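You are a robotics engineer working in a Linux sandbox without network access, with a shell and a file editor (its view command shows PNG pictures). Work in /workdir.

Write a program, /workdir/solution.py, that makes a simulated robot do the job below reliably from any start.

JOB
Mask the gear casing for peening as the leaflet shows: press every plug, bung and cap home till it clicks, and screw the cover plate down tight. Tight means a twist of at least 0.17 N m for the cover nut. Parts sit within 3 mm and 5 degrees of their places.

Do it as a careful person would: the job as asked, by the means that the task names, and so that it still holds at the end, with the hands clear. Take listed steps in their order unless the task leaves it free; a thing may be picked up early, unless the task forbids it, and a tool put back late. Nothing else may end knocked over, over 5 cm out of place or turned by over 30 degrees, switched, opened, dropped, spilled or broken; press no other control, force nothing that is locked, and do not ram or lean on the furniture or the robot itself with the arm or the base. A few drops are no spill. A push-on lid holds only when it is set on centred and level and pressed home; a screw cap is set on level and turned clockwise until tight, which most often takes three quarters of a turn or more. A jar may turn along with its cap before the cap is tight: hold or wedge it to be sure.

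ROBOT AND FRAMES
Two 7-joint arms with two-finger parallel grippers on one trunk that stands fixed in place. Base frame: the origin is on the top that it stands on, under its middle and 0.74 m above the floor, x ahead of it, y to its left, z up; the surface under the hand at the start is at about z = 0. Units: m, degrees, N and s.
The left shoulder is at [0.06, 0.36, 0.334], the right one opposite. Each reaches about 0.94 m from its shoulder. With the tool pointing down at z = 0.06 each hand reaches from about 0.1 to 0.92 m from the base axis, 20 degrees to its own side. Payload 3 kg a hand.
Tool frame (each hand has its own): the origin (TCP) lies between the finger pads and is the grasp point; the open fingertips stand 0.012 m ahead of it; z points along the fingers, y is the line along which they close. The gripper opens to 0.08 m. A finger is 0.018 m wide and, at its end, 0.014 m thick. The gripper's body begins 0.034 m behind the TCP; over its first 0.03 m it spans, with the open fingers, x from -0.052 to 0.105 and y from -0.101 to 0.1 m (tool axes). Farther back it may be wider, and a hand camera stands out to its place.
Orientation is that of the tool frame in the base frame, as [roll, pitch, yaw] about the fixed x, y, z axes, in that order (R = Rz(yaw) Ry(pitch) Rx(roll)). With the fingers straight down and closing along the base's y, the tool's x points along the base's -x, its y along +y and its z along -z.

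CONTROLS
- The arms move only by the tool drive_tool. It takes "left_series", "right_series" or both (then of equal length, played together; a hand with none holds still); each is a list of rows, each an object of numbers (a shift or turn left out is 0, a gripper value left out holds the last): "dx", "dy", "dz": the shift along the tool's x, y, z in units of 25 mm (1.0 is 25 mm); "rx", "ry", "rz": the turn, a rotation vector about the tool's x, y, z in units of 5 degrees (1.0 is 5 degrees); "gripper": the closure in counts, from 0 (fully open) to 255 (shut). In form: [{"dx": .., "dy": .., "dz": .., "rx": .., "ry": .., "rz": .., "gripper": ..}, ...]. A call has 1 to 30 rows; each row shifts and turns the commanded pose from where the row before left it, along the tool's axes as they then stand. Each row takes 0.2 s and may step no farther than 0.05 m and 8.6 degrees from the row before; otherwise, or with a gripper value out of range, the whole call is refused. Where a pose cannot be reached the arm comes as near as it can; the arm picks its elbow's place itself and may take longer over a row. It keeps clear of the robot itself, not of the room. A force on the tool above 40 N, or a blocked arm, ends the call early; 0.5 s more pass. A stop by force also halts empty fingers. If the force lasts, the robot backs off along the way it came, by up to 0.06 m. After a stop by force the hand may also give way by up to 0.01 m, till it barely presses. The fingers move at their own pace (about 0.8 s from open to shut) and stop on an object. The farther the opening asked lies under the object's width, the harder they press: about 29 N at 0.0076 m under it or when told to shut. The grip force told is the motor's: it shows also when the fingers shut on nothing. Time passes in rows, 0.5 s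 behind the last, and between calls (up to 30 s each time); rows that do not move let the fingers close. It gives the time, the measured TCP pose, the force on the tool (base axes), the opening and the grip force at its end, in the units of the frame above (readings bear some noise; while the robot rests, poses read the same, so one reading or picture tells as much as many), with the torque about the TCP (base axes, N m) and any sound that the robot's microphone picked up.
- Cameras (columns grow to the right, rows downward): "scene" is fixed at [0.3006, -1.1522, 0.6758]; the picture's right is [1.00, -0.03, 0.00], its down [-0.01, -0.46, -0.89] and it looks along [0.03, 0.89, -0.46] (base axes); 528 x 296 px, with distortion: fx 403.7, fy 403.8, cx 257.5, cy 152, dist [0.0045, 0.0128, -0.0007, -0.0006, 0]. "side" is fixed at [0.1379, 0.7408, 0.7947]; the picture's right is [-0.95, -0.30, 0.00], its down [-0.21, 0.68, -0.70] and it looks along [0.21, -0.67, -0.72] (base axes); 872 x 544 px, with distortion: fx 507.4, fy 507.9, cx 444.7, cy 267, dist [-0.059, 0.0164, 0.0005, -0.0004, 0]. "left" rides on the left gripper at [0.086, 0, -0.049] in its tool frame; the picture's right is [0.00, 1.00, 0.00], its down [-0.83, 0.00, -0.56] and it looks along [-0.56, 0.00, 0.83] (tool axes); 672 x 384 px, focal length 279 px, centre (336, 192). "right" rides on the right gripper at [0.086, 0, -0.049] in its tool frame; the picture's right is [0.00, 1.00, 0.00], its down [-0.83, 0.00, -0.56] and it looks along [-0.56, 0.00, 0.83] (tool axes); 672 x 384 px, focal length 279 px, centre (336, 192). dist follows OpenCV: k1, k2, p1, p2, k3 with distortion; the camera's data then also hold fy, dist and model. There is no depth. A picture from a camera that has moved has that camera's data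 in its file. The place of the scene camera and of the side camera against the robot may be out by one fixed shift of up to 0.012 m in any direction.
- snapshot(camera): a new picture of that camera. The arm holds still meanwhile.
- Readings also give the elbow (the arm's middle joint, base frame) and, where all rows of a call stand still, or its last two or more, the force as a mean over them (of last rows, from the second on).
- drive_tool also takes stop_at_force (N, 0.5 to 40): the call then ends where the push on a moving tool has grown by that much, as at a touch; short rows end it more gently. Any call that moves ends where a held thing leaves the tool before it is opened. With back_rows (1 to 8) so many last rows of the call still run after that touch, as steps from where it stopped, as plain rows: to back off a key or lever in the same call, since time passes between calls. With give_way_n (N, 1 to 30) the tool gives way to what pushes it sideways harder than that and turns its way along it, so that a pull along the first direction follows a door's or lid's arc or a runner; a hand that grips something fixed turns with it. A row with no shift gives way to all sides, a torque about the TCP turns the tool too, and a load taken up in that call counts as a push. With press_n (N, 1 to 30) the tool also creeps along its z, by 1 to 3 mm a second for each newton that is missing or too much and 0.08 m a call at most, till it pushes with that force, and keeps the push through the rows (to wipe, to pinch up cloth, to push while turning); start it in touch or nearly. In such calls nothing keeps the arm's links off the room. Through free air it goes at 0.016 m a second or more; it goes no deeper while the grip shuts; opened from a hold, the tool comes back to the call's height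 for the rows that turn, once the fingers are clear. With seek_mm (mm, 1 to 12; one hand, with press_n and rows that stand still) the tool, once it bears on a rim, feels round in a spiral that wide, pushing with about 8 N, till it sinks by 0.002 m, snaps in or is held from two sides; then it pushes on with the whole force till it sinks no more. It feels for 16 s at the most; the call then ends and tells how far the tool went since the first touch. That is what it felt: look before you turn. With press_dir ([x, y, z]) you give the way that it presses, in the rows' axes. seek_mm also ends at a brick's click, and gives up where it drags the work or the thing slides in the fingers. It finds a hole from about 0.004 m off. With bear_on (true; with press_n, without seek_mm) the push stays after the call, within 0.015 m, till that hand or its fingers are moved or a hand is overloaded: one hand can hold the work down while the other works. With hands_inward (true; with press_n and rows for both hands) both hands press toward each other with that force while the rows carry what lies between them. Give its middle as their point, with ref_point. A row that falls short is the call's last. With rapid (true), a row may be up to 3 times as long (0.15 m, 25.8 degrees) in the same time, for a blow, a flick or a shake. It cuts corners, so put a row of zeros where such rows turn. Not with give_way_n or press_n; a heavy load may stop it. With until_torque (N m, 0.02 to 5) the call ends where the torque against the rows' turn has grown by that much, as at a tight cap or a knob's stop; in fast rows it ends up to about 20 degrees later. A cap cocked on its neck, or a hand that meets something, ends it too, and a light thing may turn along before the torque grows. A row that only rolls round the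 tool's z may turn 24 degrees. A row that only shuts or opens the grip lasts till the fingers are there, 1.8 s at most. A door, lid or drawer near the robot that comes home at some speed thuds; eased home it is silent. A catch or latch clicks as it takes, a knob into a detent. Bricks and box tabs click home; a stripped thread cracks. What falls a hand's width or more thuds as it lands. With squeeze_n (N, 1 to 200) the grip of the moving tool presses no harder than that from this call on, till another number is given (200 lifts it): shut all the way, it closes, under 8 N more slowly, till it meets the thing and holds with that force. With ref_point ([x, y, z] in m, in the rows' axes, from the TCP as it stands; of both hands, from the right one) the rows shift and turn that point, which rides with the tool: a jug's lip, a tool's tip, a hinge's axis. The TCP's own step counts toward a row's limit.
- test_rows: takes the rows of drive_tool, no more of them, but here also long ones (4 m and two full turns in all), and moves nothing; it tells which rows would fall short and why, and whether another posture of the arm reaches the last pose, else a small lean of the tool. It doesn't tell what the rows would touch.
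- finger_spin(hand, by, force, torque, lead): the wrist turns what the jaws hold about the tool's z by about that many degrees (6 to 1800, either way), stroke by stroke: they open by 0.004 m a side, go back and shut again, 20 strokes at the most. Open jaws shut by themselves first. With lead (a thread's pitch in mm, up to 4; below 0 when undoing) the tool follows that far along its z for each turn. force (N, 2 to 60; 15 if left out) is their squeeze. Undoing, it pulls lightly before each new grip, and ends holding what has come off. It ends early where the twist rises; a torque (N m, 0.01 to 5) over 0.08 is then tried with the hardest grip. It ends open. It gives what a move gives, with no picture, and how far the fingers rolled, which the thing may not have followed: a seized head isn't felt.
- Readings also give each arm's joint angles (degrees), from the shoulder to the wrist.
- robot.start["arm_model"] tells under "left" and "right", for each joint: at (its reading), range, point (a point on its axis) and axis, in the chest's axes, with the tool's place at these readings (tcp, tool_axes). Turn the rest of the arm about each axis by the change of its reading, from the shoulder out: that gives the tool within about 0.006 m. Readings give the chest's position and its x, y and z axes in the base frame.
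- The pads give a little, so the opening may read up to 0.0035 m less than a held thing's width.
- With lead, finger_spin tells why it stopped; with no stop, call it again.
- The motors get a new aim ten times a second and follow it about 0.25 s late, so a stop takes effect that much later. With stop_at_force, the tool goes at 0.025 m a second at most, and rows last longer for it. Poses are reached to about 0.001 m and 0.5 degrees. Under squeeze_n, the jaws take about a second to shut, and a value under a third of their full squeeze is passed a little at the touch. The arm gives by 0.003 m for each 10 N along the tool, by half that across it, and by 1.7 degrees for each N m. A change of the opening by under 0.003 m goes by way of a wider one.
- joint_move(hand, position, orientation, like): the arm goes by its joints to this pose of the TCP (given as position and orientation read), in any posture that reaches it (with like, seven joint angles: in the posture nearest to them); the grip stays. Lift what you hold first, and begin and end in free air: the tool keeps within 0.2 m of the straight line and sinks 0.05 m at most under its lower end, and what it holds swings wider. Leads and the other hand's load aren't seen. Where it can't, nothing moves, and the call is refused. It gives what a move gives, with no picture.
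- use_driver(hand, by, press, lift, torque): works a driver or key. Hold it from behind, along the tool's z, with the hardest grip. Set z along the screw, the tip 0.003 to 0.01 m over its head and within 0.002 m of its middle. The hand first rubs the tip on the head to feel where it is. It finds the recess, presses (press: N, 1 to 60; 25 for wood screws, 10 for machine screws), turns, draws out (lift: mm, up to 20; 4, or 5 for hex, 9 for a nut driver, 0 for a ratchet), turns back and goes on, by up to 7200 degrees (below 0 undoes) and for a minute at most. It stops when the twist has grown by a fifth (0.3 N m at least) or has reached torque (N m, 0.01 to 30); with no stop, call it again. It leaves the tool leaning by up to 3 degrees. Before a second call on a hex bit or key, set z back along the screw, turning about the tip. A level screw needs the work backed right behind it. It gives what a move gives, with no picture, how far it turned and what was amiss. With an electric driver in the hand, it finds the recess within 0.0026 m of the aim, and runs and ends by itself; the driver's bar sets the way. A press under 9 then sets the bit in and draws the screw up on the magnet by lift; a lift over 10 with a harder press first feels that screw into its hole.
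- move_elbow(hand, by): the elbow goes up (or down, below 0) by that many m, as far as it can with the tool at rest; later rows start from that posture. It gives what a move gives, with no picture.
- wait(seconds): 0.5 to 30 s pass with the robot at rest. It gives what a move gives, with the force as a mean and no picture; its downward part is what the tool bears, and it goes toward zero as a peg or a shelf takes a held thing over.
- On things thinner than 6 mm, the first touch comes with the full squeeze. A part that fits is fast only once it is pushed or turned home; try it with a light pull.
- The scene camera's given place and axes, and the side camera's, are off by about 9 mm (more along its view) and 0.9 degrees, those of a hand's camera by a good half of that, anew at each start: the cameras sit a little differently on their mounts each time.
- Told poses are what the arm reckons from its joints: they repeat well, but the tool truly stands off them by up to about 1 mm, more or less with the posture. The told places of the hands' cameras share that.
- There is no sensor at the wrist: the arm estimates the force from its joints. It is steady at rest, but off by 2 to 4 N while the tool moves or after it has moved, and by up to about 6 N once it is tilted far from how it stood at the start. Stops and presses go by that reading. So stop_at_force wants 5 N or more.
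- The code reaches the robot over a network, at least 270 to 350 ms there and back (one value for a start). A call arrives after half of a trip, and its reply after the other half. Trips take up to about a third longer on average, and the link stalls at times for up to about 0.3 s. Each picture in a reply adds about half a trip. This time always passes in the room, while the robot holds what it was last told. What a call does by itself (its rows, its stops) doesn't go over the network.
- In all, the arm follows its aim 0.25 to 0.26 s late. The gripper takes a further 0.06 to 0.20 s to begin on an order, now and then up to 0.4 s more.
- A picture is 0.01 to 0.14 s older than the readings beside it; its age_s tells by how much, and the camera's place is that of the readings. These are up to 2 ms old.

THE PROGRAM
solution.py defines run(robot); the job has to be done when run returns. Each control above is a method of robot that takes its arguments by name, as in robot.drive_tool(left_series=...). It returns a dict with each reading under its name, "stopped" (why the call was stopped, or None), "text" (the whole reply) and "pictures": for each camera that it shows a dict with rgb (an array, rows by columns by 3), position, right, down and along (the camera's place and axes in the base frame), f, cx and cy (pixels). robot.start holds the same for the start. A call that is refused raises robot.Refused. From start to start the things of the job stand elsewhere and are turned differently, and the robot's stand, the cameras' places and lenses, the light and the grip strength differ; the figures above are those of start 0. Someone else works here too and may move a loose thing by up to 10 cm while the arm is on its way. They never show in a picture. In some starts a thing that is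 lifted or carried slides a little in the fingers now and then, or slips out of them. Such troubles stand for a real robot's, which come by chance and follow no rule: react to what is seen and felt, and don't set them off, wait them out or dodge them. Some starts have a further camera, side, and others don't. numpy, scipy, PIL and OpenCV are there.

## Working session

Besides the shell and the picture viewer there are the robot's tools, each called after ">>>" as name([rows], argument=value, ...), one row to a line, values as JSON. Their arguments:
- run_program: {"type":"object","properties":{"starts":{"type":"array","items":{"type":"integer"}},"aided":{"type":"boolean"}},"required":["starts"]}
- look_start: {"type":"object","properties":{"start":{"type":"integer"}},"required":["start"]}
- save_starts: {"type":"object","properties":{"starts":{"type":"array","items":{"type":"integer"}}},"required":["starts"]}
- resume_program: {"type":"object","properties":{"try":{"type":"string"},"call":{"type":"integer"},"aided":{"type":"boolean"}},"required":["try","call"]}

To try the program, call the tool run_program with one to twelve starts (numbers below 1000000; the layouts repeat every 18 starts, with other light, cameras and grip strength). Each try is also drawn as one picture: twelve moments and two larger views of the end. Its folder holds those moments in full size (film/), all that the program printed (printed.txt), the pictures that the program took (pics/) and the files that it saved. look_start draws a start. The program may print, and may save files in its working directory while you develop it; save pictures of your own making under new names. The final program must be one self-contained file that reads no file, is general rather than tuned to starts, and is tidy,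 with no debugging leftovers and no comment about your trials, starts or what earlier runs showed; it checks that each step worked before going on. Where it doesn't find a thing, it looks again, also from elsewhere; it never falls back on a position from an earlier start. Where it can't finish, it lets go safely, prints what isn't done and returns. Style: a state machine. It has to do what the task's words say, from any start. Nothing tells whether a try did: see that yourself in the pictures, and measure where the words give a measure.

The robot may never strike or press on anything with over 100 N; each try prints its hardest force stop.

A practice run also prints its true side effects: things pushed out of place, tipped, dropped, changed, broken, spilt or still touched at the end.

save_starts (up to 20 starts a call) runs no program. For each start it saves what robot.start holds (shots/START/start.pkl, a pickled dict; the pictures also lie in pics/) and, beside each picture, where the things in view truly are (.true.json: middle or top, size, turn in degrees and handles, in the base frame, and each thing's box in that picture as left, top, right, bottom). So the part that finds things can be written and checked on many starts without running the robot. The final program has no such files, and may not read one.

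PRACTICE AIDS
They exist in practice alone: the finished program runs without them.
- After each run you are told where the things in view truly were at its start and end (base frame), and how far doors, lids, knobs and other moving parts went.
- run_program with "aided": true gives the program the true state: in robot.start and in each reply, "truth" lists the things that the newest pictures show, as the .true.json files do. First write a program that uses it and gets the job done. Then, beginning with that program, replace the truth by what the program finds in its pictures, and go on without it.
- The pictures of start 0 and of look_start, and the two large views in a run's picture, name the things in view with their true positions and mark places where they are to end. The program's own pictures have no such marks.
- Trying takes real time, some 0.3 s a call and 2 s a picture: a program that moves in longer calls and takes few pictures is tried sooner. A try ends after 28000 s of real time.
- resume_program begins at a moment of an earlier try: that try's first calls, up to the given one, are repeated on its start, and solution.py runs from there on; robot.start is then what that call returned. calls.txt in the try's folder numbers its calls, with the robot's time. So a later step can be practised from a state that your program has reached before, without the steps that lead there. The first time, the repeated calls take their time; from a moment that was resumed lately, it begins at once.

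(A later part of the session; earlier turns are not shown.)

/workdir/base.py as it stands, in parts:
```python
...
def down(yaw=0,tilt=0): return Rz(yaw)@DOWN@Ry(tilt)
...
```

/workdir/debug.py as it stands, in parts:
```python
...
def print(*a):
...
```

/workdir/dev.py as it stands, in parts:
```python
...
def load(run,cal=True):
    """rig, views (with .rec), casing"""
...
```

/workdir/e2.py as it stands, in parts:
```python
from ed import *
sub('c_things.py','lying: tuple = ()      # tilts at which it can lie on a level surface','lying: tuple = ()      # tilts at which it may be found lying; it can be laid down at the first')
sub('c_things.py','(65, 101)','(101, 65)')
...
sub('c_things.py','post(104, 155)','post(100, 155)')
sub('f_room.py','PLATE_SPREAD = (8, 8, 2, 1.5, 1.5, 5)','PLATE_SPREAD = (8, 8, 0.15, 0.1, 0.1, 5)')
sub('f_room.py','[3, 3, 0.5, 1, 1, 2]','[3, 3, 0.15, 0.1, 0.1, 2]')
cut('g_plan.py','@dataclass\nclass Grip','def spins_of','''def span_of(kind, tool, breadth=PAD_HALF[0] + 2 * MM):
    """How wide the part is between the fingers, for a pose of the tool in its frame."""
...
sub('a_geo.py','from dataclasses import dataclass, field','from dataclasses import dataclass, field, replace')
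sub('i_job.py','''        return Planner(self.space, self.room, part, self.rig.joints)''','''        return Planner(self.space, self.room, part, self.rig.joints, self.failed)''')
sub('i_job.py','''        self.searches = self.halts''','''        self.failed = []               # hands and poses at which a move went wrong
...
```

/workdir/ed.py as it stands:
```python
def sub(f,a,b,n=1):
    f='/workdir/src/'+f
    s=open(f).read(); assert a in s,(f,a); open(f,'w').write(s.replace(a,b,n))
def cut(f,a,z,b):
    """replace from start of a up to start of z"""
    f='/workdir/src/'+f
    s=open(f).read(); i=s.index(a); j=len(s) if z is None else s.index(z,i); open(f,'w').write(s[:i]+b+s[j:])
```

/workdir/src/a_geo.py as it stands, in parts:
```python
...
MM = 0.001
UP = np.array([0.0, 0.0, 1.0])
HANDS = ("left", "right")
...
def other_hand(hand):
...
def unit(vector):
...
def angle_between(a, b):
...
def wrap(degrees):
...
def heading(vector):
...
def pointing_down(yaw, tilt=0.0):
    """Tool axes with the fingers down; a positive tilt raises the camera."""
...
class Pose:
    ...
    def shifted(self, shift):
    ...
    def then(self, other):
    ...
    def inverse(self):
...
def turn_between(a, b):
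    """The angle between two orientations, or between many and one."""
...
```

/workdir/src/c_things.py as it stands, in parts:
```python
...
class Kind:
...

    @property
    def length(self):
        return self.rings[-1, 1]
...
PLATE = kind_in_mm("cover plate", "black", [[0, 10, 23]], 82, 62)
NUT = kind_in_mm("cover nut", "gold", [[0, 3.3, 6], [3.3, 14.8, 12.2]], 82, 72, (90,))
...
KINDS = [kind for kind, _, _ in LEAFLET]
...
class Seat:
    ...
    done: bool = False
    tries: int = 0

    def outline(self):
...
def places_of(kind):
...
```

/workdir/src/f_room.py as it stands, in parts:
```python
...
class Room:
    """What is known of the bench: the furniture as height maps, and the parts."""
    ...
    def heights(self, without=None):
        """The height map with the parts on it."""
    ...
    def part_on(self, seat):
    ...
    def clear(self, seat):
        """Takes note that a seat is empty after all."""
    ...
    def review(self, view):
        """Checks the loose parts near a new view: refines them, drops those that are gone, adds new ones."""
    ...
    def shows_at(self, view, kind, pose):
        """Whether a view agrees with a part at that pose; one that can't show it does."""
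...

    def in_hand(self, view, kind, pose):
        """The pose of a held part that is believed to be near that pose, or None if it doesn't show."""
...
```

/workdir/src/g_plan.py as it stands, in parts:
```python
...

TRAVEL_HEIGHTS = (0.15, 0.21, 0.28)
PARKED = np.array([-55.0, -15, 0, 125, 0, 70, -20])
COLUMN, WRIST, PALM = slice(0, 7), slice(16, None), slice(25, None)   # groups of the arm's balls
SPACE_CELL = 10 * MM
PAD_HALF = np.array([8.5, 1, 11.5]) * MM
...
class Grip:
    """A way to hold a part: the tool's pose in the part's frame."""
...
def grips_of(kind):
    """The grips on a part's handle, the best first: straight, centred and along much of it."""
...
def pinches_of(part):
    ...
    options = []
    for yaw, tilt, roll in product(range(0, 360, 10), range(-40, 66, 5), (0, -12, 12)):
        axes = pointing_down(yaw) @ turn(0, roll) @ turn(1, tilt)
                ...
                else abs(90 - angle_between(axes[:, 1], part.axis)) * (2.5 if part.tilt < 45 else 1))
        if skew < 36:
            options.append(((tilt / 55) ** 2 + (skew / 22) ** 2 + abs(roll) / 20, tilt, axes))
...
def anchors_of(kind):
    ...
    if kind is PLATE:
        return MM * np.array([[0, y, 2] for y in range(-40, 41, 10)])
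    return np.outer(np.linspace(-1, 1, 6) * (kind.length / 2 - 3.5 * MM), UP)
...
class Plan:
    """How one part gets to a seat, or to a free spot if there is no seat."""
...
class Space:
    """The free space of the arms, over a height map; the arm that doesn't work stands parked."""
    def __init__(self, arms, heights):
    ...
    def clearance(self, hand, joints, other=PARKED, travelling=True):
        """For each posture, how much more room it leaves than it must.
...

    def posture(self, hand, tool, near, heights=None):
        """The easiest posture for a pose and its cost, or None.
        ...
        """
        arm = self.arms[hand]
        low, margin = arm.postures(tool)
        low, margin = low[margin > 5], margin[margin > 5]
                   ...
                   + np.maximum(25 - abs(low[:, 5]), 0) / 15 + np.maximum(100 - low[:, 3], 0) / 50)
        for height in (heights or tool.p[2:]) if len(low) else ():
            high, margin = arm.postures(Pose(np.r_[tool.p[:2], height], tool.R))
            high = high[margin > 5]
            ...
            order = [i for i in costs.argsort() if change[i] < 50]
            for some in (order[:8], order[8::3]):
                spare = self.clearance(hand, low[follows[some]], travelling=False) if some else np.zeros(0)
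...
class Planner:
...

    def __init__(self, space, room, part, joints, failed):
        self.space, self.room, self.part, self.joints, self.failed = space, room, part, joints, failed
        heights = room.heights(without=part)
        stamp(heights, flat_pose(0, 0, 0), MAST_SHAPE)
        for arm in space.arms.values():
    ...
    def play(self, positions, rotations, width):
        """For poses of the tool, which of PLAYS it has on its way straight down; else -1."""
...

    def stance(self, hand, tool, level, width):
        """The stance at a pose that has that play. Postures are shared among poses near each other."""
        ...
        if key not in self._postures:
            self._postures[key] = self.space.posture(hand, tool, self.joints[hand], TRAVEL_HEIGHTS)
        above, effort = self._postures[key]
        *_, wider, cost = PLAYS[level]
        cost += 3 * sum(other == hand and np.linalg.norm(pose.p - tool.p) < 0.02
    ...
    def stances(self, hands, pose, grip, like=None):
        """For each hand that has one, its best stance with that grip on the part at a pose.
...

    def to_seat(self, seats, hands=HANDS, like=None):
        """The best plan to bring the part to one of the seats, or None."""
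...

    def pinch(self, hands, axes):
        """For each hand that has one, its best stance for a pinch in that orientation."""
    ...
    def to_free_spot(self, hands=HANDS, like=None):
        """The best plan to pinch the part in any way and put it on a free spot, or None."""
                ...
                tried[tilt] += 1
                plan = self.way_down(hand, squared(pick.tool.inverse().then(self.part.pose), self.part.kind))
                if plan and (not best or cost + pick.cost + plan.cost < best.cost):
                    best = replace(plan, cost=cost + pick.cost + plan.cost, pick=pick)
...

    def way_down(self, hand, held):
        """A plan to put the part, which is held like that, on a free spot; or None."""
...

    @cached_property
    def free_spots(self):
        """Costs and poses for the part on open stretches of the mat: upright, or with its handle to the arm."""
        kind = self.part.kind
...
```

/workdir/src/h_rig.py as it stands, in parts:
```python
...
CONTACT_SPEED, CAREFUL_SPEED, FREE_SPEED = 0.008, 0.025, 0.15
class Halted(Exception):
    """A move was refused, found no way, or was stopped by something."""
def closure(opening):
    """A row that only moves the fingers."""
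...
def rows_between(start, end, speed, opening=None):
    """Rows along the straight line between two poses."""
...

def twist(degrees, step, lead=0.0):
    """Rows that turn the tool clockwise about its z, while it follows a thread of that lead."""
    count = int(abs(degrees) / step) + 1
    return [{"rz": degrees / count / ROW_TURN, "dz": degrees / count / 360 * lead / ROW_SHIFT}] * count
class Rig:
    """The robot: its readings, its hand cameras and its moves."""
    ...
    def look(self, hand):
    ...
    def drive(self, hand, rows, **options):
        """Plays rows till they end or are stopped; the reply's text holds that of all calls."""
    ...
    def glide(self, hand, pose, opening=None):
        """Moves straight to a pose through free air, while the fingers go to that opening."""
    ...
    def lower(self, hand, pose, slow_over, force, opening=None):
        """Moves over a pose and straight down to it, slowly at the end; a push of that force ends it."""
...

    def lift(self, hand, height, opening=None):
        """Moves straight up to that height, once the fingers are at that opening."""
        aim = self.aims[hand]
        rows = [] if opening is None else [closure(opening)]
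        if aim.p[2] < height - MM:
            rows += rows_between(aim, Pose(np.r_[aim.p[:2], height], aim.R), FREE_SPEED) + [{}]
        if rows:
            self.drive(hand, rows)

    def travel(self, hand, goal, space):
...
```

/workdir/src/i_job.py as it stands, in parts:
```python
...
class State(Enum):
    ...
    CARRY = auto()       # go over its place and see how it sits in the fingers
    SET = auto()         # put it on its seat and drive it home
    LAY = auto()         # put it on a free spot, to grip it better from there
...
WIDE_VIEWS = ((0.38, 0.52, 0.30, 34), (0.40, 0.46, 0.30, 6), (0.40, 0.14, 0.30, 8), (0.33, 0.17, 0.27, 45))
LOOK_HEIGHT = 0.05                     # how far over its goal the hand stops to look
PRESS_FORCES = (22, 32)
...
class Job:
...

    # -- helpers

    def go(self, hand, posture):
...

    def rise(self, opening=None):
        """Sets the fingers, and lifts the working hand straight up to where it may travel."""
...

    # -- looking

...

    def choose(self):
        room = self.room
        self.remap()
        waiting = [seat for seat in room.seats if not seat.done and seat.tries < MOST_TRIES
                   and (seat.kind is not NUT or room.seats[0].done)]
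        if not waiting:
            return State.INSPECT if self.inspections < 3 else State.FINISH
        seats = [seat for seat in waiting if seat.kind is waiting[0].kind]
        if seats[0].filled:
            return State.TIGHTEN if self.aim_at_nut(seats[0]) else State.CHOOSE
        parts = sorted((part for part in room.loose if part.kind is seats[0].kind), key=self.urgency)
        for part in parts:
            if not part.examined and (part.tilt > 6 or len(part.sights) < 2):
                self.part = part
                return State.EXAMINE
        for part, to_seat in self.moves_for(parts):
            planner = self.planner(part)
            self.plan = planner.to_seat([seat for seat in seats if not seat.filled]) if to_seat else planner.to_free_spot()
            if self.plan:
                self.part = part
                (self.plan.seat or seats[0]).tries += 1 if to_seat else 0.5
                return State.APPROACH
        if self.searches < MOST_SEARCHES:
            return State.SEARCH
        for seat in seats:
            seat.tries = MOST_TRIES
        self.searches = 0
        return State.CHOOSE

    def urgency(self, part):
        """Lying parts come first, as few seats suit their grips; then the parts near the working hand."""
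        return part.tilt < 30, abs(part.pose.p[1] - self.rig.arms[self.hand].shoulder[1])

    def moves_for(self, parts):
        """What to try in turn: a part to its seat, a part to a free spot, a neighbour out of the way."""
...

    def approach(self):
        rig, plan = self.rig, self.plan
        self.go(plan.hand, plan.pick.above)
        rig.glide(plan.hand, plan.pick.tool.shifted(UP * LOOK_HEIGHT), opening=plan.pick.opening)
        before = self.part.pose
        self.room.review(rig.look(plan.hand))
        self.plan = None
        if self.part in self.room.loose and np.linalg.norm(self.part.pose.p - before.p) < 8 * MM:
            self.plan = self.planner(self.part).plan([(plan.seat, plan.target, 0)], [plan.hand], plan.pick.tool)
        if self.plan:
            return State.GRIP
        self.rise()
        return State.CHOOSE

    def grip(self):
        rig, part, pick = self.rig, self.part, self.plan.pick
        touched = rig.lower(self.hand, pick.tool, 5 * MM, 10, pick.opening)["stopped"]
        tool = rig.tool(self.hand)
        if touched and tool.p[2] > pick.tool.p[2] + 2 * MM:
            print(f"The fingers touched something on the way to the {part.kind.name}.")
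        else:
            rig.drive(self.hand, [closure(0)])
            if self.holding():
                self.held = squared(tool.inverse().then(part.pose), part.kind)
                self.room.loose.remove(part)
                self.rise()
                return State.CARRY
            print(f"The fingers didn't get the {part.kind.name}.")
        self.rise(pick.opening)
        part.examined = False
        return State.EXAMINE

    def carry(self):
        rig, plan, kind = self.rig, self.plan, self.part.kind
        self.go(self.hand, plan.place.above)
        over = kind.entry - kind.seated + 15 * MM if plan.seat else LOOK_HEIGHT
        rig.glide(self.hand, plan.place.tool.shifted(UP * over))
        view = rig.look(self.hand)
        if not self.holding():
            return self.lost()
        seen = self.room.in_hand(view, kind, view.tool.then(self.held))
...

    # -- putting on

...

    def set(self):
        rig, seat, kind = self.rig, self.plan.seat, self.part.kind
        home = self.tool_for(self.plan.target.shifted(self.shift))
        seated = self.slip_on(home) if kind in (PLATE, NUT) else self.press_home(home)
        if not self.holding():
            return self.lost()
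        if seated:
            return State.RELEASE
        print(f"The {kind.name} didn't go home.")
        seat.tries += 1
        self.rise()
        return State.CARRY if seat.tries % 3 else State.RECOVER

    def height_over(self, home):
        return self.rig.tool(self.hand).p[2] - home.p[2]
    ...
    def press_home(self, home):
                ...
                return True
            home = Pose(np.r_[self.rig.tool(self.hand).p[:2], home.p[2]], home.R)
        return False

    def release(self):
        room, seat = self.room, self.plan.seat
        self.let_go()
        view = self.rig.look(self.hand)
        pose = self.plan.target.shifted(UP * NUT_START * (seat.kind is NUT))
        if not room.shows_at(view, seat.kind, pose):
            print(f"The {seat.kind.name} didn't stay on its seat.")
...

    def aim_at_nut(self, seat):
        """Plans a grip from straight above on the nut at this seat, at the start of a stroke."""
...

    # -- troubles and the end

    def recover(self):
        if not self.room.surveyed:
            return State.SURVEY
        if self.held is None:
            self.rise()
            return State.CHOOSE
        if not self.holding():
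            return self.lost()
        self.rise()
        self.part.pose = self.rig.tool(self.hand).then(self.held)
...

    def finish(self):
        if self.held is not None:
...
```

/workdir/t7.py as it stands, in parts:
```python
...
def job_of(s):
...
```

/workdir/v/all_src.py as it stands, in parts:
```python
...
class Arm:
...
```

```bash
cd /workdir && cat > t19.py <<'EOF'
from t7 import *
def terms(sp,hand,joints,travelling,other=PARKED):
    arm, second = sp.arms[hand], sp.arms[other_hand(hand)]
    balls = arm.balls(joints)
    cells = (balls - np.r_[BENCH[0] + SPACE_CELL / 2, 0]) / SPACE_CELL
    room = map_coordinates(sp.distance, cells.transpose(2, 0, 1), order=1, mode="nearest") - BALL_RADIUS
    room[:, PALM] = np.minimum(room, balls[..., 2] - BALL_RADIUS - 0.05)[:, PALM] - 0.015
    moving = slice(8, None if travelling else PALM.start)
    fixed = np.vstack([arm.foot, MAST_BALLS, second.foot])
    return np.array([room[:, moving].min(1) - 0.014,
                   gaps(balls[:, moving], BALL_RADIUS[moving], fixed[:, :3], fixed[:, 3]) - 0.021,
                   gaps(balls[:, 8:], BALL_RADIUS[8:], second.balls(other)[0], BALL_RADIUS) - 0.027,
                   gaps(balls[:, WRIST], BALL_RADIUS[WRIST], balls[:, COLUMN], BALL_RADIUS[COLUMN]) - 0.021]).T
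for s,xy in ((9,(213,296)),(5,(170,263)),(13,(159,126))):
    J=job_of(s); r=J.room
    p=min(r.loose,key=lambda p:np.linalg.norm(p.pose.p[:2]*1000-xy)); r.loose=[p]; J.remap(); P=J.planner(p)
    seen=[]
    def fake(hand,tool,level,width):
        if hand=='left': seen.append((tool,level))
        return Stance(0,tool,0,None)
    P.stance=fake
    for c,tilt,ax in pinches_of(p): P.pinch(['left'],ax)
    print(s,len(seen),'casing',r.casing.p)
    rows=[]
    for tool,lv in seen:
        for h in HANDS:
            o=[]
            for z,tr in ((tool.p[2],False),(0.15,True),(0.21,True),(0.28,True)):
                q,m=J.rig.arms[h].postures(Pose(np.r_[tool.p[:2],z],tool.R)); q=q[m>5]
                if not len(q): o.append(np.full(4,-1.));continue
                T=terms(J.space,h,q,tr); o.append(T[T.min(1).argmax()])
            rows.append((min(o[0].min(),max(x.min() for x in o[1:])),h,heading(-tool.R[:,0]),np.degrees(tool.R[2,0]),np.degrees(tool.R[2,1]),lv,np.round(np.array(o)*1000).astype(int).tolist()))
    rows.sort(key=lambda x:-x[0])
    for h in HANDS:
        for x in [x for x in rows if x[1]==h][:4]: print('  ',h,'yaw%.0f tilt%.0f roll%.0f'%x[2:5],*x[5:])
EOF
export OMP_NUM_THREADS=1 OPENBLAS_NUM_THREADS=1; python3 t19.py
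```

```text
9 87 casing [0.34 0.17 0.  ]
   left yaw-161 tilt-5 roll12 0 [[45, 29, 481, 34], [55, 46, 472, 26], [-1000, -1000, -1000, -1000], [-1000, -1000, -1000, -1000]]
   left yaw140 tilt0 roll-12 2 [[59, 41, 372, 17], [55, 72, 370, 37], [-1000, -1000, -1000, -1000], [-1000, -1000, -1000, -1000]]
   left yaw151 tilt5 roll12 2 [[55, 42, 476, 15], [51, 75, 464, 44], [-1000, -1000, -1000, -1000], [-1000, -1000, -1000, -1000]]
   left yaw178 tilt10 roll-12 2 [[48, 28, 347, 28], [54, 71, 383, -26], [-1000, -1000, -1000, -1000], [-1000, -1000, -1000, -1000]]
   right yaw150 tilt-10 roll0 0 [[45, 74, 24, 298], [53, 80, 4, 283], [111, 101, -4, 301], [177, 111, 1, 330]]
   right yaw-160 tilt-15 roll0 1 [[42, 66, 19, 306], [57, 55, 3, 304], [111, 83, -13, 323], [177, 128, -19, 314]]
   right yaw170 tilt-10 roll0 1 [[49, 67, 19, 280], [57, 72, -2, 295], [112, 94, -11, 311], [178, 137, -3, 302]]
   right yaw160 tilt-10 roll0 1 [[49, 68, 19, 299], [56, 75, -2, 290], [113, 96, -11, 296], [178, 139, -3, 323]]
5 1 casing [0.34 0.17 0.  ]
   left yaw150 tilt0 roll0 0 [[45, 34, 440, 35], [-1000, -1000, -1000, -1000], [-1000, -1000, -1000, -1000], [-1000, -1000, -1000, -1000]]
   right yaw150 tilt0 roll0 0 [[53, 34, -19, 273], [58, -14, -45, 323], [118, 88, -44, 282], [182, 132, -28, 288]]
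13 0 casing [0.34 0.17 0.  ]
```

```bash
cd /workdir && cat > e3.py <<'EOF'
from ed import *
sub('g_plan.py','TRAVEL_HEIGHTS = (0.15, 0.21, 0.28)','TRAVEL_HEIGHTS = (0.15, 0.21, 0.28)\nLOW_HEIGHT = 0.105          # for an arm that is folded too tightly to lift its hand to those')
sub('g_plan.py','(order[:8], order[8::3])','(order[:8], order[8::2])')
sub('g_plan.py','self.space.posture(hand, tool, self.joints[hand], TRAVEL_HEIGHTS)\n        above, effort','self.space.posture(hand, tool, self.joints[hand],\n                                                     TRAVEL_HEIGHTS + (LOW_HEIGHT,) * int(cramped))\n        above, effort')
sub('g_plan.py','(0, -12, 12)','(0, -5, 5, -13, 13)')
sub('g_plan.py','if skew < 36:','if skew < 46:')
sub('g_plan.py','[[0, y, 2] for y','[[0, y, 2.5] for y')
sub('g_plan.py','''    def __init__(self, space, room, part, joints, failed):
        self.space, self.room, self.part, self.joints, self.failed = space, room, part, joints, failed
''','''    def __init__(self, space, room, part, joints, failed):
        self.space, self.room, self.part, self.joints, self.failed = space, room, part, joints, failed
        self.seats = [seat for seat in room.seats if seat.kind is part.kind and not seat.filled]
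''')
cut('g_plan.py','    def to_seat(','    def pinch(','''    def to_seat(self, pose, hands=HANDS, like=None):
        """The best plan to bring the part from a pose to a free seat, or None."""
        best, enough, tried = None, np.inf, Counter()
        for grip in grips_of(self.part.kind):
            if grip.cost > enough:
                break
            hopeful = tried[grip.tilt] < 6 and abs(angle_between(pose.R[:, 2], UP) - abs(grip.tilt)) < 62
            picks = self.stances(hands, pose, grip, like) if hopeful else {}
            tried[grip.tilt] += bool(picks)
            for seat in self.seats:
                bound = best.cost - grip.cost - 0.25 if best else np.inf
                able, target = [hand for hand in picks if picks[hand].cost < bound], self.room.seat_pose(seat)
                for hand, place in (self.stances(able, target, grip) if able else {}).items():
                    cost = grip.cost + picks[hand].cost + place.cost
                    if not best or cost < best.cost:
                        best = Plan(cost, hand, self.part, seat, target, picks[hand], place)
                        enough = (grip.cost + cost - 1.2) / 2
        return best

''')
cut('g_plan.py','        """Costs and poses for the part on open','XXXX' and None,'''        """Poses for the part on open stretches of the mat, with what it costs to go on from there."""
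        kind = self.part.kind
        taken = (self.widened[0][::10, ::10] > 0) | self.room.barred[::10, ::10]
        open_by = distance_transform_edt(~taken) * 10 * MM
        x, y = np.meshgrid(*(BENCH[0, i] + np.arange(taken.shape[i]) * 10 * MM for i in (0, 1)), indexing="ij")
        targets = []
        for arm in self.space.arms.values():
            worth = np.minimum(open_by, 0.11) - 0.25 * np.hypot(x - 0.42, (y - 0.25 * arm.side) / 2)
            cell = np.unravel_index(worth.argmax(), worth.shape)
            for axis in resting_axes(kind)[:9 if kind.lying and self.part.tilt > 45 else 1]:
                target = pose_along([x[cell], y[cell], lowest_of(kind, axis) + 0.5 * MM], axis)
                onward = self.to_seat(target)
                targets.append((onward.cost if onward else 25, target))
        least = min(cost for cost, _ in targets)
        return sorted(((cost - least, target) for cost, target in targets), key=lambda target: target[0])
''')
sub('i_job.py','planner.to_seat([seat for seat in seats if not seat.filled]) if','planner.to_seat(part.pose) if')
EOF
python3 e3.py; export OMP_NUM_THREADS=1 OPENBLAS_NUM_THREADS=1; timeout 570 python3 t7.py 5 9 13 16 1 10 11 17
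```

```text
start 5 69s worst 16s done 16 LEFT ['small plug [170. 263.   7.] t96']
   wide plug   [472. 351.  10.] t101 l RELAY [540. 430.  12.] t101 c7.2 1.6 0.4 th67 o8.3 z24.1 w28 lean35 roll0 skew-14 [1, 1] 10.5s
   wide plug   [540. 430.  12.] t101 l  c7.3 1.5 0.9 th70 o10.5 z28.7 w10 lean31 roll0 skew0 [1, 1] 0.4s
   small plug  [218. 268.  11.] t109 l RELAY [540. 430.   8.] t96 c16.1 9.5 1.4 th104 o10.6 z9.5 w20 lean5 roll0 skew15 [1, 1] 16.3s
   small plug  [540. 430.   8.] t 96 l  c7.6 1.0 1.6 th70 o10.5 z28.7 w18 lean26 roll0 skew0 [1, 1] 0.5s
start 9 56s worst 23s done 17 LEFT []
   small plug  [213. 296.  16.] t  1 r RELAY [ 420. -370.   17.] t0 c8.5 3.8 1.9 th14 o4.6 z37.7 w16 lean14 roll-13 skew-13 [2, 2] 22.6s
start 13 32s worst 5s done 17 LEFT []
   cover plate [159. 126.   5.] t  0 r RELAY [ 480. -410.    6.] t0 c5.1 3.2 1.2 th7 o2.8 z17.7 w14 lean7 roll-5 skew-5 [1, 1] 2.1s
   stud cap    [ 508. -233.    7.] t 90 r  c7.2 1.7 1.5 th63 o9.0 z15.1 w10 lean27 roll0 skew0 [1, 2] 1.1s
start 16 34s worst 16s done 17 LEFT []
   cover plate [ 292. -165.    9.] t  0 l  c6.0 3.0 1.2 th0 o0.0 z13.6 w8 lean0 roll0 skew0 [1, 1] 0.4s
   wide plug   [241. 406.  10.] t101 r RELAY [ 420. -420.   12.] t101 c8.8 2.7 0.9 th125 o4.1 z5.8 w28 lean25 roll0 skew-12 [2, 2] 15.6s
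   wide plug   [ 420. -420.   12.] t101 l  c7.3 2.4 1.2 th63 o7.5 z30.2 w14 lean38 roll-0 skew0 [2, 2] 0.4s
   stud cap    [ 510. -106.    6.] t 90 r  c8.6 1.4 3.2 th70 o9.0 z13.6 w10 lean20 roll0 skew0 [1, 1] 0.8s
   small plug  [210. 169.   8.] t 98 r  c10.7 3.8 2.1 th63 o10.5 z28.7 w8 lean35 roll-0 skew-0 [1, 1] 0.5s
start 1 54s worst 11s done 17 LEFT []
   wide plug   [489. 232.  10.] t101 l RELAY [460. 510.  12.] t101 c5.5 0.9 0.5 th91 o5.0 z13.8 w22 lean10 roll0 skew-8 [1, 1] 10.8s
   small plug  [466. 287.  19.] t 96 l RELAY [460. 510.   8.] t96 c6.3 1.8 0.5 th71 o8.2 z7.8 w20 lean25 roll0 skew-1 [1, 1] 10.1s
start 10 37s worst 18s done 17 LEFT []
   cover plate [ 285. -292.    9.] t  0 l  c6.7 4.3 0.7 th0 o0.0 z13.6 w8 lean0 roll0 skew0 [3, 1] 0.5s
   wide plug   [238. 437.  10.] t100 l RELAY [550. 380.  12.] t101 c9.5 3.7 1.1 th130 o7.0 z7.3 w26 lean30 roll0 skew2 [2, 2] 18.0s
start 11 49s worst 13s done 17 LEFT []
   wide plug   [459. 270.  10.] t102 l RELAY [450. 470.  12.] t101 c4.4 0.6 0.4 th82 o5.5 z11.2 w26 lean20 roll0 skew3 [1, 1] 8.8s
   small plug  [276. 256.  11.] t115 r RELAY [ 420. -570.    8.] t96 c10.2 2.2 2.7 th100 o6.8 z21.4 w24 lean15 roll0 skew0 [1, 1] 13.1s
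   small plug  [ 420. -570.    8.] t 96 r  c7.7 1.3 2.8 th49 o9.0 z28.7 w10 lean47 roll-0 skew-0 [1, 2] 0.5s
start 17 37s worst 13s done 17 LEFT []
   small plug  [212.   5.   7.] t 96 l RELAY [420. 440.   8.] t96 c10.1 3.8 1.3 th86 o8.5 z23.1 w20 lean10 roll0 skew-6 [1, 1] 13.5s
   small plug  [420. 440.   8.] t 96 l  c7.2 0.4 1.8 th70 o10.5 z28.7 w18 lean26 roll0 skew0 [1, 2] 0.7s
```

```bash
cd /workdir && sed -i 's/for s,xy in ((9,(213,296)),(5,(170,263)),(13,(159,126))):/for s,xy in ((5,(170,263)),(5,(218,268))):/; s/(0.15,True),(0.21,True),(0.28,True)/(0.06,False),(0.105,True),(0.15,True)/' t19.py && export OMP_NUM_THREADS=1 OPENBLAS_NUM_THREADS=1; python3 t19.py; python3 -c "
import pickle;st=pickle.load(open('shots/0/start.pkl','rb'));print(st['arm_model']['left']['range'])"
```

```text
5 2 casing [0.34 0.17 0.  ]
   left yaw150 tilt0 roll0 0 [[45, 34, 440, 35], [82, 47, 375, 34], [-1000, -1000, -1000, -1000], [-1000, -1000, -1000, -1000]]
   left yaw140 tilt0 roll0 0 [[41, 34, 443, 35], [80, 47, 374, 33], [-1000, -1000, -1000, -1000], [-1000, -1000, -1000, -1000]]
   right yaw140 tilt0 roll0 0 [[53, 34, -19, 280], [85, 47, -39, 279], [13, 58, -44, 280], [58, -1, -45, 320]]
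   right yaw150 tilt0 roll0 0 [[53, 34, -19, 273], [85, 47, -39, 267], [13, 14, -44, 316], [58, -14, -45, 323]]
5 53 casing [0.34 0.17 0.  ]
   left yaw150 tilt0 roll-13 0 [[42, 55, 337, 45], [74, 66, 315, 45], [9, 76, 331, 51], [-1000, -1000, -1000, -1000]]
   left yaw169 tilt5 roll-13 1 [[41, 52, 325, 48], [73, 64, 310, 48], [9, 69, 326, 46], [-1000, -1000, -1000, -1000]]
   left yaw168 tilt10 roll-13 0 [[45, 45, 329, 40], [76, 57, 305, 2], [9, 67, 320, -21], [48, 87, 328, 46]]
   left yaw160 tilt0 roll-5 1 [[39, 55, 389, 53], [73, 67, 358, 57], [12, 75, 367, -12], [-1000, -1000, -1000, -1000]]
   right yaw180 tilt0 roll-13 0 [[32, 75, 32, 259], [66, 84, 19, 274], [9, 65, 13, 251], [48, 85, 5, 266]]
   right yaw170 tilt0 roll-13 0 [[33, 72, 27, 260], [66, 82, 14, 251], [9, 79, 9, 257], [48, 90, 1, 259]]
   right yaw179 tilt5 roll-13 2 [[36, 64, 20, 268], [70, 74, 5, 246], [9, 59, -1, 246], [49, 80, -7, 247]]
   right yaw160 tilt0 roll-13 1 [[37, 64, 18, 264], [71, 74, 3, 250], [9, 80, -2, 253], [52, 88, -9, 248]]
[[-164.0, 164.0], [-99.0, 99.0], [-164.0, 164.0], [6.0, 174.0], [-164.0, 164.0], [-33.0, 179.0], [-209.0, 119.0]]
```

```bash
cd /workdir && cat > e4.py <<'EOF'
from ed import *
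sub('g_plan.py','''TRAVEL_HEIGHTS = (0.15, 0.21, 0.28)
LOW_HEIGHT = 0.105          # for an arm that is folded too tightly to lift its hand to those''','''TRAVEL_HEIGHTS = (0.15, 0.21, 0.28)
LOOK_HEIGHT = 0.05          # how far over its goal the hand stops to look''')
cut('g_plan.py','    def posture(','        arm = self.arms[hand]\n        low','''    def posture(self, hand, tool, near, exits=None):
        """The easiest posture for a pose and its cost, or None.

        With exits, it is the posture at one of those points from which the hand can come down to the pose.
        """
''')
sub('g_plan.py','''        for height in (heights or tool.p[2:]) if len(low) else ():
            high, margin = arm.postures(Pose(np.r_[tool.p[:2], height], tool.R))''','''        for point in (exits or [tool.p]) if len(low) else ():
            high, margin = arm.postures(Pose(point, tool.R))''')
cut('g_plan.py','    def stance(','        above, effort','''    def exits(self, tool, outward):
        """Points at which the hand may leave a pose: straight up, or slanting away from an arm's foot."""
        points = [np.r_[tool.p[:2], height] for height in TRAVEL_HEIGHTS]
        for point in (points[0] + outward * way for way in (0.05, 0.1) if outward.any()):
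            line = np.linspace(tool.p + UP * LOOK_HEIGHT, point, 5) - UP * 0.025
            if (self.play(line, np.array([tool.R] * 5), self.part.kind.width) >= 0).all():
                points.append(point)
        return points

    def stance(self, hand, tool, level, width):
        """The stance at a pose that has that play. Postures are shared among poses near each other."""
        outward = min(((tool.p - arm.shoulder) * [1, 1, 0] for arm in self.space.arms.values()), key=np.linalg.norm)
        cramped = np.linalg.norm(outward) < 0.22
        key = (hand, *np.rint(tool.p / (0.008 if cramped else 0.04)), *np.rint(tool.R.ravel() * 20))
        if key not in self._postures:
            exits = self.exits(tool, unit(outward) * cramped)
            self._postures[key] = self.space.posture(hand, tool, self.joints[hand], exits)
''')
cut('g_plan.py','''                plan = self.way_down(hand, squared''','''                if plan and (not best''','''                held = squared(pick.tool.inverse().then(self.part.pose), self.part.kind)
                plan = self.put_down(hand, held, self.free_spots)
''')
cut('g_plan.py','    def way_down(','    @cached_property','''    def put_down(self, hand, held, targets):
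        """The best plan to bring the part, held like that, to one of the targets (cost, seat, pose); or None."""
        grip, best = Grip(0, 0, held.inverse()), None
        for cost, seat, target in targets:
            place = None if best and cost + 0.5 > best.cost else self.stances([hand], target, grip).get(hand)
            if place and (not best or cost + place.cost < best.cost):
                best = Plan(cost + place.cost, hand, self.part, seat, target, None, place)
        return best

    def to_screw(self, seat):
        """A plan to grip the nut on this seat from straight above, at the start of a stroke; or None."""
        plans = []
        for hand, yaw in product(HANDS, range(0, 360, 10)):
            tool = Pose(self.part.pose.p + UP * (16 * MM - NUT.length / 2), pointing_down(yaw))
            stance = self.stance(hand, tool, 1, NUT.width)
            if stance.cost < np.inf:
                cost = stance.cost + abs(stance.above[6] - STROKE_START[hand]) / 30
                plans.append(Plan(cost, hand, self.part, seat, self.room.seat_pose(seat), stance, stance))
        return min(plans, key=lambda plan: plan.cost, default=None)

    @property
    def free_seats(self):
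        return [(0, seat, self.room.seat_pose(seat)) for seat in self.room.seats
                if seat.kind is self.part.kind and not seat.filled]

''')
sub('g_plan.py','''        self.seats = [seat for seat in room.seats if seat.kind is part.kind and not seat.filled]
''','')
sub('g_plan.py','''            for seat in self.seats:
                bound = best.cost - grip.cost - 0.25 if best else np.inf
                able, target = [hand for hand in picks if picks[hand].cost < bound], self.room.seat_pose(seat)
''','''            for _, seat, target in self.free_seats:
                bound = best.cost - grip.cost - 0.25 if best else np.inf
                able = [hand for hand in picks if picks[hand].cost < bound]
''')
sub('g_plan.py','''    @property
    def free_seats''','''    @cached_property
    def free_seats''')
sub('g_plan.py','return sorted(((cost - least, target) for','return sorted(((cost - least, None, target) for')
sub('g_plan.py','SPACE_CELL = 10 * MM','STROKE_START = {"left": 85, "right": -175}     # of the last joint, for screwing\nSPACE_CELL = 10 * MM')
sub('c_things.py','''    tries: int = 0
''','')
sub('h_rig.py','''    def lift(self, hand, height, opening=None):
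        """Moves straight up to that height, once the fingers are at that opening."""
        aim = self.aims[hand]
        rows = [] if opening is None else [closure(opening)]
        if aim.p[2] < height - MM:
            rows += rows_between(aim, Pose(np.r_[aim.p[:2], height], aim.R), FREE_SPEED) + [{}]
        if rows:
            self.drive(hand, rows)
''','''    def lift(self, hand, height, opening=None, then=None):
        """Sets the fingers to an opening, moves straight up to a height, and on to a point."""
        aim = self.aims[hand]
        top = aim.shifted(UP * max(height - aim.p[2], 0))
        rows = ([] if opening is None else [closure(opening)]) + rows_between(aim, top, FREE_SPEED)
        if then is not None:
            rows += rows_between(top, Pose(then, top.R), FREE_SPEED)
        if rows:
            self.drive(hand, rows + [{}])
''')
sub('f_room.py','''    def in_hand(self''','''    def height_of(self, view, part):
        """The height at which a round part shows that can only move up and down."""
        def prior(middles, axes):
            return np.concatenate([(middles - part.pose.p) / [0.5 * MM, 0.5 * MM, 1], (axes - UP) / 0.02], -1)

        sight = self.sight(view, part.kind, part.pose.p, 8 * MM, part)
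        return fit_round(part.kind, part.pose.p[None], UP[None], sight, prior, (30, 20, 12, 8, 4, 3, 2, 2))[0][0, 2]

    def in_hand(self''')

cut('i_job.py','LOOK_HEIGHT = 0.05','    # -- helpers','''PRESS_FORCES, PULL_FORCE = (22, 32), 8
THREAD_PITCH, NUT_START = 1 * MM, 6.3 * MM      # a nut's thread takes so far over its seat
STROKE_ANGLE, STROKE_TORQUE = 270, 0.25
MOST_SETS, MOST_SEARCHES, MOST_HALTS = 4, 3, 25


class Job:
    """Each state is the method of its name, which gives the next state."""

    def __init__(self, robot):
        self.rig, self.room = Rig(robot), Room()
        self.space = Space(self.rig.arms, self.room.heights())
        self.hand = HANDS[0]
        self.part = self.plan = None
        self.stance = None             # the one that the hand has gone down to
        self.held = None               # the pose of the held part in the tool frame
        self.width = 0.0               # the opening at which it is held
        self.shift = np.zeros(3)       # of the seat, as the hand's camera sees it from close by
        self.failed = []               # hands and poses at which a move went wrong
        self.turns_left = {kind: 14 + 6 * len(places_of(kind)) for kind in KINDS}
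        self.sets = self.searches = self.halts = self.inspections = 0
        self.random = np.random.default_rng(0)

    def run(self):
        state = State.SURVEY
        while state is not State.DONE:
            try:
                state = getattr(self, state.name.lower())()
            except Halted as halt:
                self.note_failure(f"Halted in {state.name.lower()}: {halt}")
                self.halts += 1
                ending = state is State.FINISH or self.halts > MOST_HALTS
                state = State.DONE if state is State.FINISH else State.FINISH if ending else State.RECOVER
        missing = [seat.kind.name for seat in self.room.seats if not seat.done]
        print(f"Not done: {', '.join(missing)}." if missing else "The casing is masked.")

''')
cut('i_job.py','    def rise(self','    # -- looking','''    def note_failure(self, message):
        print(message)
        if self.stance:
            self.failed.append((self.hand, self.stance.tool))

    def come_over(self, stance, height, opening=None):
        """Brings the plan's hand to that height over a stance, and gives its picture from there."""
        self.hand, self.stance = self.plan.hand, stance
        self.go(self.hand, stance.above)
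        self.rig.glide(self.hand, stance.tool.shifted(UP * height), opening)
        return self.rig.look(self.hand)

    def rise(self, opening=None):
        """Sets the fingers, and lifts the working hand to where it may travel."""
        rig, stance, self.stance = self.rig, self.stance, None
        way_out = stance and rig.arms[self.hand].tool(stance.above).p
        if stance and np.linalg.norm(rig.tool(self.hand).p - stance.tool.p) < np.linalg.norm(way_out - stance.tool.p):
            rig.lift(self.hand, min(stance.tool.p[2] + LOOK_HEIGHT, way_out[2]), opening, way_out)
            opening = None
        for height in TRAVEL_HEIGHTS:
            rig.lift(self.hand, height - 2 * MM, opening)
            joints, opening = rig.joints, None
            if self.space.clearance(self.hand, joints[self.hand][None], joints[other_hand(self.hand)])[0] > -0.008:
                break

    def shut(self, least, most):
        """Shuts the fingers, and tells whether they stopped on something between those widths."""
        self.rig.drive(self.hand, [closure(0)])
        self.width = self.rig.opening(self.hand)
        return least - 4 * MM < self.width < most + 2 * MM

    def holding(self):
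        return self.rig.opening(self.hand) > min(self.width, self.part.kind.width) - 3 * MM

    def let_go(self):
        """Opens the fingers a little, and lifts the hand."""
        self.held = None
        self.rise(self.width + 9 * MM)

    def lost(self):
        print(f"The {self.part.kind.name} has left the fingers.")
        self.let_go()
        return State.SEARCH

''')
cut('i_job.py','    def choose(self','    def moves_for','''    def choose(self):
        room = self.room
        self.remap()
        waiting = [seat for seat in room.seats if not seat.done and self.turns_left[seat.kind]
                   and (seat.kind is not NUT or room.seats[0].done)]
        if not waiting:
            return State.INSPECT if self.inspections < 3 else State.FINISH
        kind = waiting[0].kind
        self.turns_left[kind] -= 1
        for seat in waiting:
            if seat.kind is kind and seat.filled:
                self.part = room.part_on(seat)
                self.plan = self.planner(self.part).to_screw(seat)
                return State.TIGHTEN if self.plan else State.CHOOSE
        parts = sorted((part for part in room.loose if part.kind is kind), key=self.urgency)
        for self.part in parts:
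            if not self.part.examined and (self.part.tilt > 6 or len(self.part.sights) < 2 or kind is NUT):
                return State.EXAMINE
        for self.part, to_seat in self.moves_for(parts):
            planner = self.planner(self.part)
            self.plan = planner.to_seat(self.part.pose) if to_seat else planner.to_free_spot()
            if self.plan:
                return State.APPROACH
        if self.searches < MOST_SEARCHES:
            return State.SEARCH
        self.turns_left[kind] = self.searches = 0
        return State.CHOOSE

    def urgency(self, part):
        """Parts that gave trouble come last; lying ones first, as few seats suit their grips."""
        troubles = sum(np.linalg.norm(pose.p - part.pose.p) < 0.04 for _, pose in self.failed)
        return troubles // 2, part.tilt < 30, abs(part.pose.p[1] - self.rig.arms[self.hand].shoulder[1])

''')
cut('i_job.py','    def approach(self','    # -- putting on','''    def approach(self):
        plan, part, before = self.plan, self.part, self.part.pose
        self.room.review(self.come_over(plan.pick, LOOK_HEIGHT, plan.pick.opening))
        self.plan = None
        if part in self.room.loose and np.linalg.norm(part.pose.p - before.p) < 8 * MM:
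            planner = self.planner(part)
            self.plan = (planner.to_seat(part.pose, [plan.hand], plan.pick.tool) if plan.seat
                         else planner.to_free_spot([plan.hand], plan.pick.tool))
        if self.plan:
            return State.GRIP
        self.note_failure(f"The {part.kind.name} doesn't lie as planned.")
        self.rise()
        return State.CHOOSE

    def grip(self):
        rig, part, kind, pick = self.rig, self.part, self.part.kind, self.plan.pick
        rig.lower(self.hand, pick.tool, 5 * MM, 10, pick.opening)
        tool = rig.tool(self.hand)
        widths = (kind.width, kind.width) if self.plan.seat else (2 * kind.rings[0, 2] + 2 * MM, pick.opening - 5 * MM)
        if np.linalg.norm(tool.p - pick.tool.p) > 2.5 * MM:
            self.note_failure(f"The fingers didn't get down to the {kind.name}.")
        elif not self.shut(*widths):
            self.note_failure(f"The fingers didn't get the {kind.name}.")
        else:
            self.held, self.sets = squared(tool.inverse().then(part.pose), kind), 0
            self.room.loose.remove(part)
            self.rise()
            return State.CARRY if self.holding() else self.lost()
        self.rise(pick.opening)
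        part.examined = False
        return State.EXAMINE

    def carry(self):
        plan, kind = self.plan, self.part.kind
        view = self.come_over(plan.place, kind.entry - kind.seated + 15 * MM if plan.seat else LOOK_HEIGHT)
        if not self.holding():
            return self.lost()
        seen = self.room.in_hand(view, kind, view.tool.then(self.held))
        if seen:
            self.held = view.tool.inverse().then(seen)
        self.sets += 1
        tool = self.tool_for(plan.target)
        if np.linalg.norm(tool.p - plan.place.tool.p) > 3 * MM or turn_between(tool.R, plan.place.tool.R) > 7:
            print(f"The {kind.name} has shifted in the fingers.")
            if self.sets < 2 * MOST_SETS:
                return State.REPLAN
        if not plan.seat:
            return State.LAY
        self.shift = casing_shift(view, self.room.seats, self.room.casing)
        return State.SET

    def replan(self):
        self.rise()
        if not self.holding():
            return self.lost()
        planner, held = self.planner(self.part), squared(self.held, self.part.kind)
        to_seat = self.plan.seat and self.sets < MOST_SETS and planner.put_down(self.hand, held, planner.free_seats)
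        plan = to_seat or planner.put_down(self.hand, held, planner.free_spots)
        if not plan:
            raise Halted("there is no place to put the part down")
        self.plan = plan
        return State.CARRY

''')
cut('i_job.py','    def set(self','    def height_over','''    def set(self):
        kind = self.part.kind
        home = self.tool_for(self.plan.target.shifted(self.shift))
        seated = self.slip_on(home) if kind in (PLATE, NUT) else self.press_home(home)
        if not self.holding():
            return self.lost()
        if seated:
            return State.RELEASE
        self.note_failure(f"The {kind.name} didn't go home.")
        return State.REPLAN

''')
sub('i_job.py','''            home = Pose(np.r_[self.rig.tool(self.hand).p[:2], home.p[2]], home.R)
        return False
''','''            home = Pose(np.r_[self.rig.tool(self.hand).p[:2], home.p[2]], home.R)
        return self.height_over(home) < 1.5 * MM and self.is_fast(home)

    def is_fast(self, home):
        """Tries the held part with a light pull."""
        self.rig.lift(self.hand, home.p[2])
        rows = rows_between(home, home.shifted(UP * 8 * MM), CONTACT_SPEED)
        return bool(self.rig.drive(self.hand, rows, stop_at_force=PULL_FORCE)["stopped"])
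''')
cut('i_job.py','    def aim_at_nut','    # -- troubles','''    def stroke(self, start):
        """Turns the nut, then opens and goes back to that start of the next stroke.

        Gives how far it turned, and whether the torque stopped it.
        """
        rig, hand, degrees = self.rig, self.hand, STROKE_ANGLE
        wrist = rig.joints[hand][6]
        stopped = bool(rig.drive(hand, twist(degrees, THREAD_PITCH), until_torque=STROKE_TORQUE)["stopped"])
        if stopped:
            rolled = abs(rig.joints[hand][6] - wrist)
            degrees = rolled + wrap(heading(start.R[:, 0]) - heading(rig.tool(hand).R[:, 0]) - rolled)
        back = twist(-degrees)
        there = reduce(Pose.then, map(step_of, back), rig.aims[hand])
        rig.drive(hand, [closure(self.plan.pick.opening)] + back + rows_between(there, start, CAREFUL_SPEED) + [{}])
        return degrees, stopped

    def tighten(self):
        """The nut is tight once it stops twice at one angle, or once the fingers slip round it on its seat."""
        plan, nut, view = self.plan, self.part, self.come_over(self.plan.pick, 25 * MM, self.plan.pick.opening)
        start = plan.pick.tool.shifted(casing_shift(view, self.room.seats, self.room.casing))
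        self.rig.lower(self.hand, start, 3 * MM, 10)
        travel, turned, stops, tight = nut.pose.p[2] - plan.target.p[2], 0.0, 0, False
        while not tight and self.shut(NUT.width, NUT.width):
            sunk = min(travel, (turned + STROKE_ANGLE / 2) / 360 * THREAD_PITCH)
            degrees, stopped = self.stroke(start.shifted(-UP * sunk))
            turned, stops = turned + max(degrees, 20), (stops if degrees < 60 else 0) + stopped
            tight = stops > 2 or turned / 360 > travel / THREAD_PITCH + 1.5
        self.rise(plan.pick.opening)
        view = self.rig.look(self.hand)
        nut.pose.p[2] = np.clip(self.room.height_of(view, nut), plan.target.p[2], plan.target.p[2] + NUT_START)
        if not self.room.shows_at(view, NUT, nut.pose):
            print("The cover nut has come off its stud.")
            self.room.clear(plan.seat)
            return State.SEARCH
        plan.seat.done = tight and nut.pose.p[2] < plan.target.p[2] + 1.5 * MM
        return State.CHOOSE

''')
cut('i_job.py','    def recover(self','    def finish','''    def recover(self):
        if not self.room.surveyed:
            return State.SURVEY
        if self.held is not None:
            return State.REPLAN
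        self.rise()
        return State.CHOOSE

''')
sub('i_job.py','''    SET = auto() ''','''    REPLAN = auto()      # find another way to put down what the fingers hold
    SET = auto() ''')
sub('h_rig.py','''def twist(degrees, step, lead=0.0):''','''def twist(degrees, lead=0.0):''')
sub('h_rig.py','int(abs(degrees) / step) + 1','int(abs(degrees) / 23) + 1')
EOF
python3 e4.py; export OMP_NUM_THREADS=1 OPENBLAS_NUM_THREADS=1; ./build.sh; timeout 570 python3 t7.py 5 9 3 14
```

```text
2170 solution.py
start 5 97s worst 24s done 16 LEFT ['small plug [170. 263.   7.] t96']
   wide plug   [472. 351.  10.] t101 l RELAY [540. 430.  12.] t101 c7.2 1.6 0.4 th67 o8.3 z24.1 w28 lean35 roll0 skew-14 [1, 1] 13.8s
   wide plug   [540. 430.  12.] t101 l  c7.3 1.5 0.9 th70 o10.5 z28.7 w10 lean31 roll0 skew0 [1, 1] 0.5s
   small plug  [218. 268.  11.] t109 r RELAY [ 420. -370.    8.] t96 c12.9 5.5 2.0 th109 o9.5 z5.5 w14 lean0 roll0 skew6 [2, 1] 24.4s
   small plug  [ 420. -370.    8.] t 96 l  c8.2 1.6 1.6 th70 o10.5 z28.7 w14 lean26 roll0 skew0 [3, 2] 0.9s
start 9 90s worst 32s done 17 LEFT []
   small plug  [213. 296.  16.] t  1 r RELAY [ 420. -370.   17.] t0 c5.5 3.0 2.0 th7 o3.9 z34.2 w14 lean7 roll-5 skew-5 [2, 1] 32.3s
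start 3 48s worst 16s done 17 LEFT []
   small plug  [222. 296.  16.] t  0 r RELAY [ 420. -420.   17.] t0 c6.7 4.4 1.8 th7 o1.0 z38.2 w14 lean7 roll5 skew5 [3, 2] 15.6s
start 14 57s worst 23s done 17 LEFT []
   wide plug   [260. 433.  28.] t  0 l  c3.3 0.9 0.3 th42 o0.0 z30.2 w18 lean42 roll0 skew0 [1, 1] 12.1s
   small plug  [209. 228.   8.] t 98 r RELAY [ 420. -370.    8.] t96 c10.5 2.9 1.9 th93 o10.0 z18.6 w20 lean7 roll5 skew4 [1, 1] 22.7s
   small plug  [ 420. -370.    8.] t 96 l  c8.2 2.1 1.9 th70 o9.0 z28.7 w10 lean26 roll0 skew0 [3, 2] 0.6s
```

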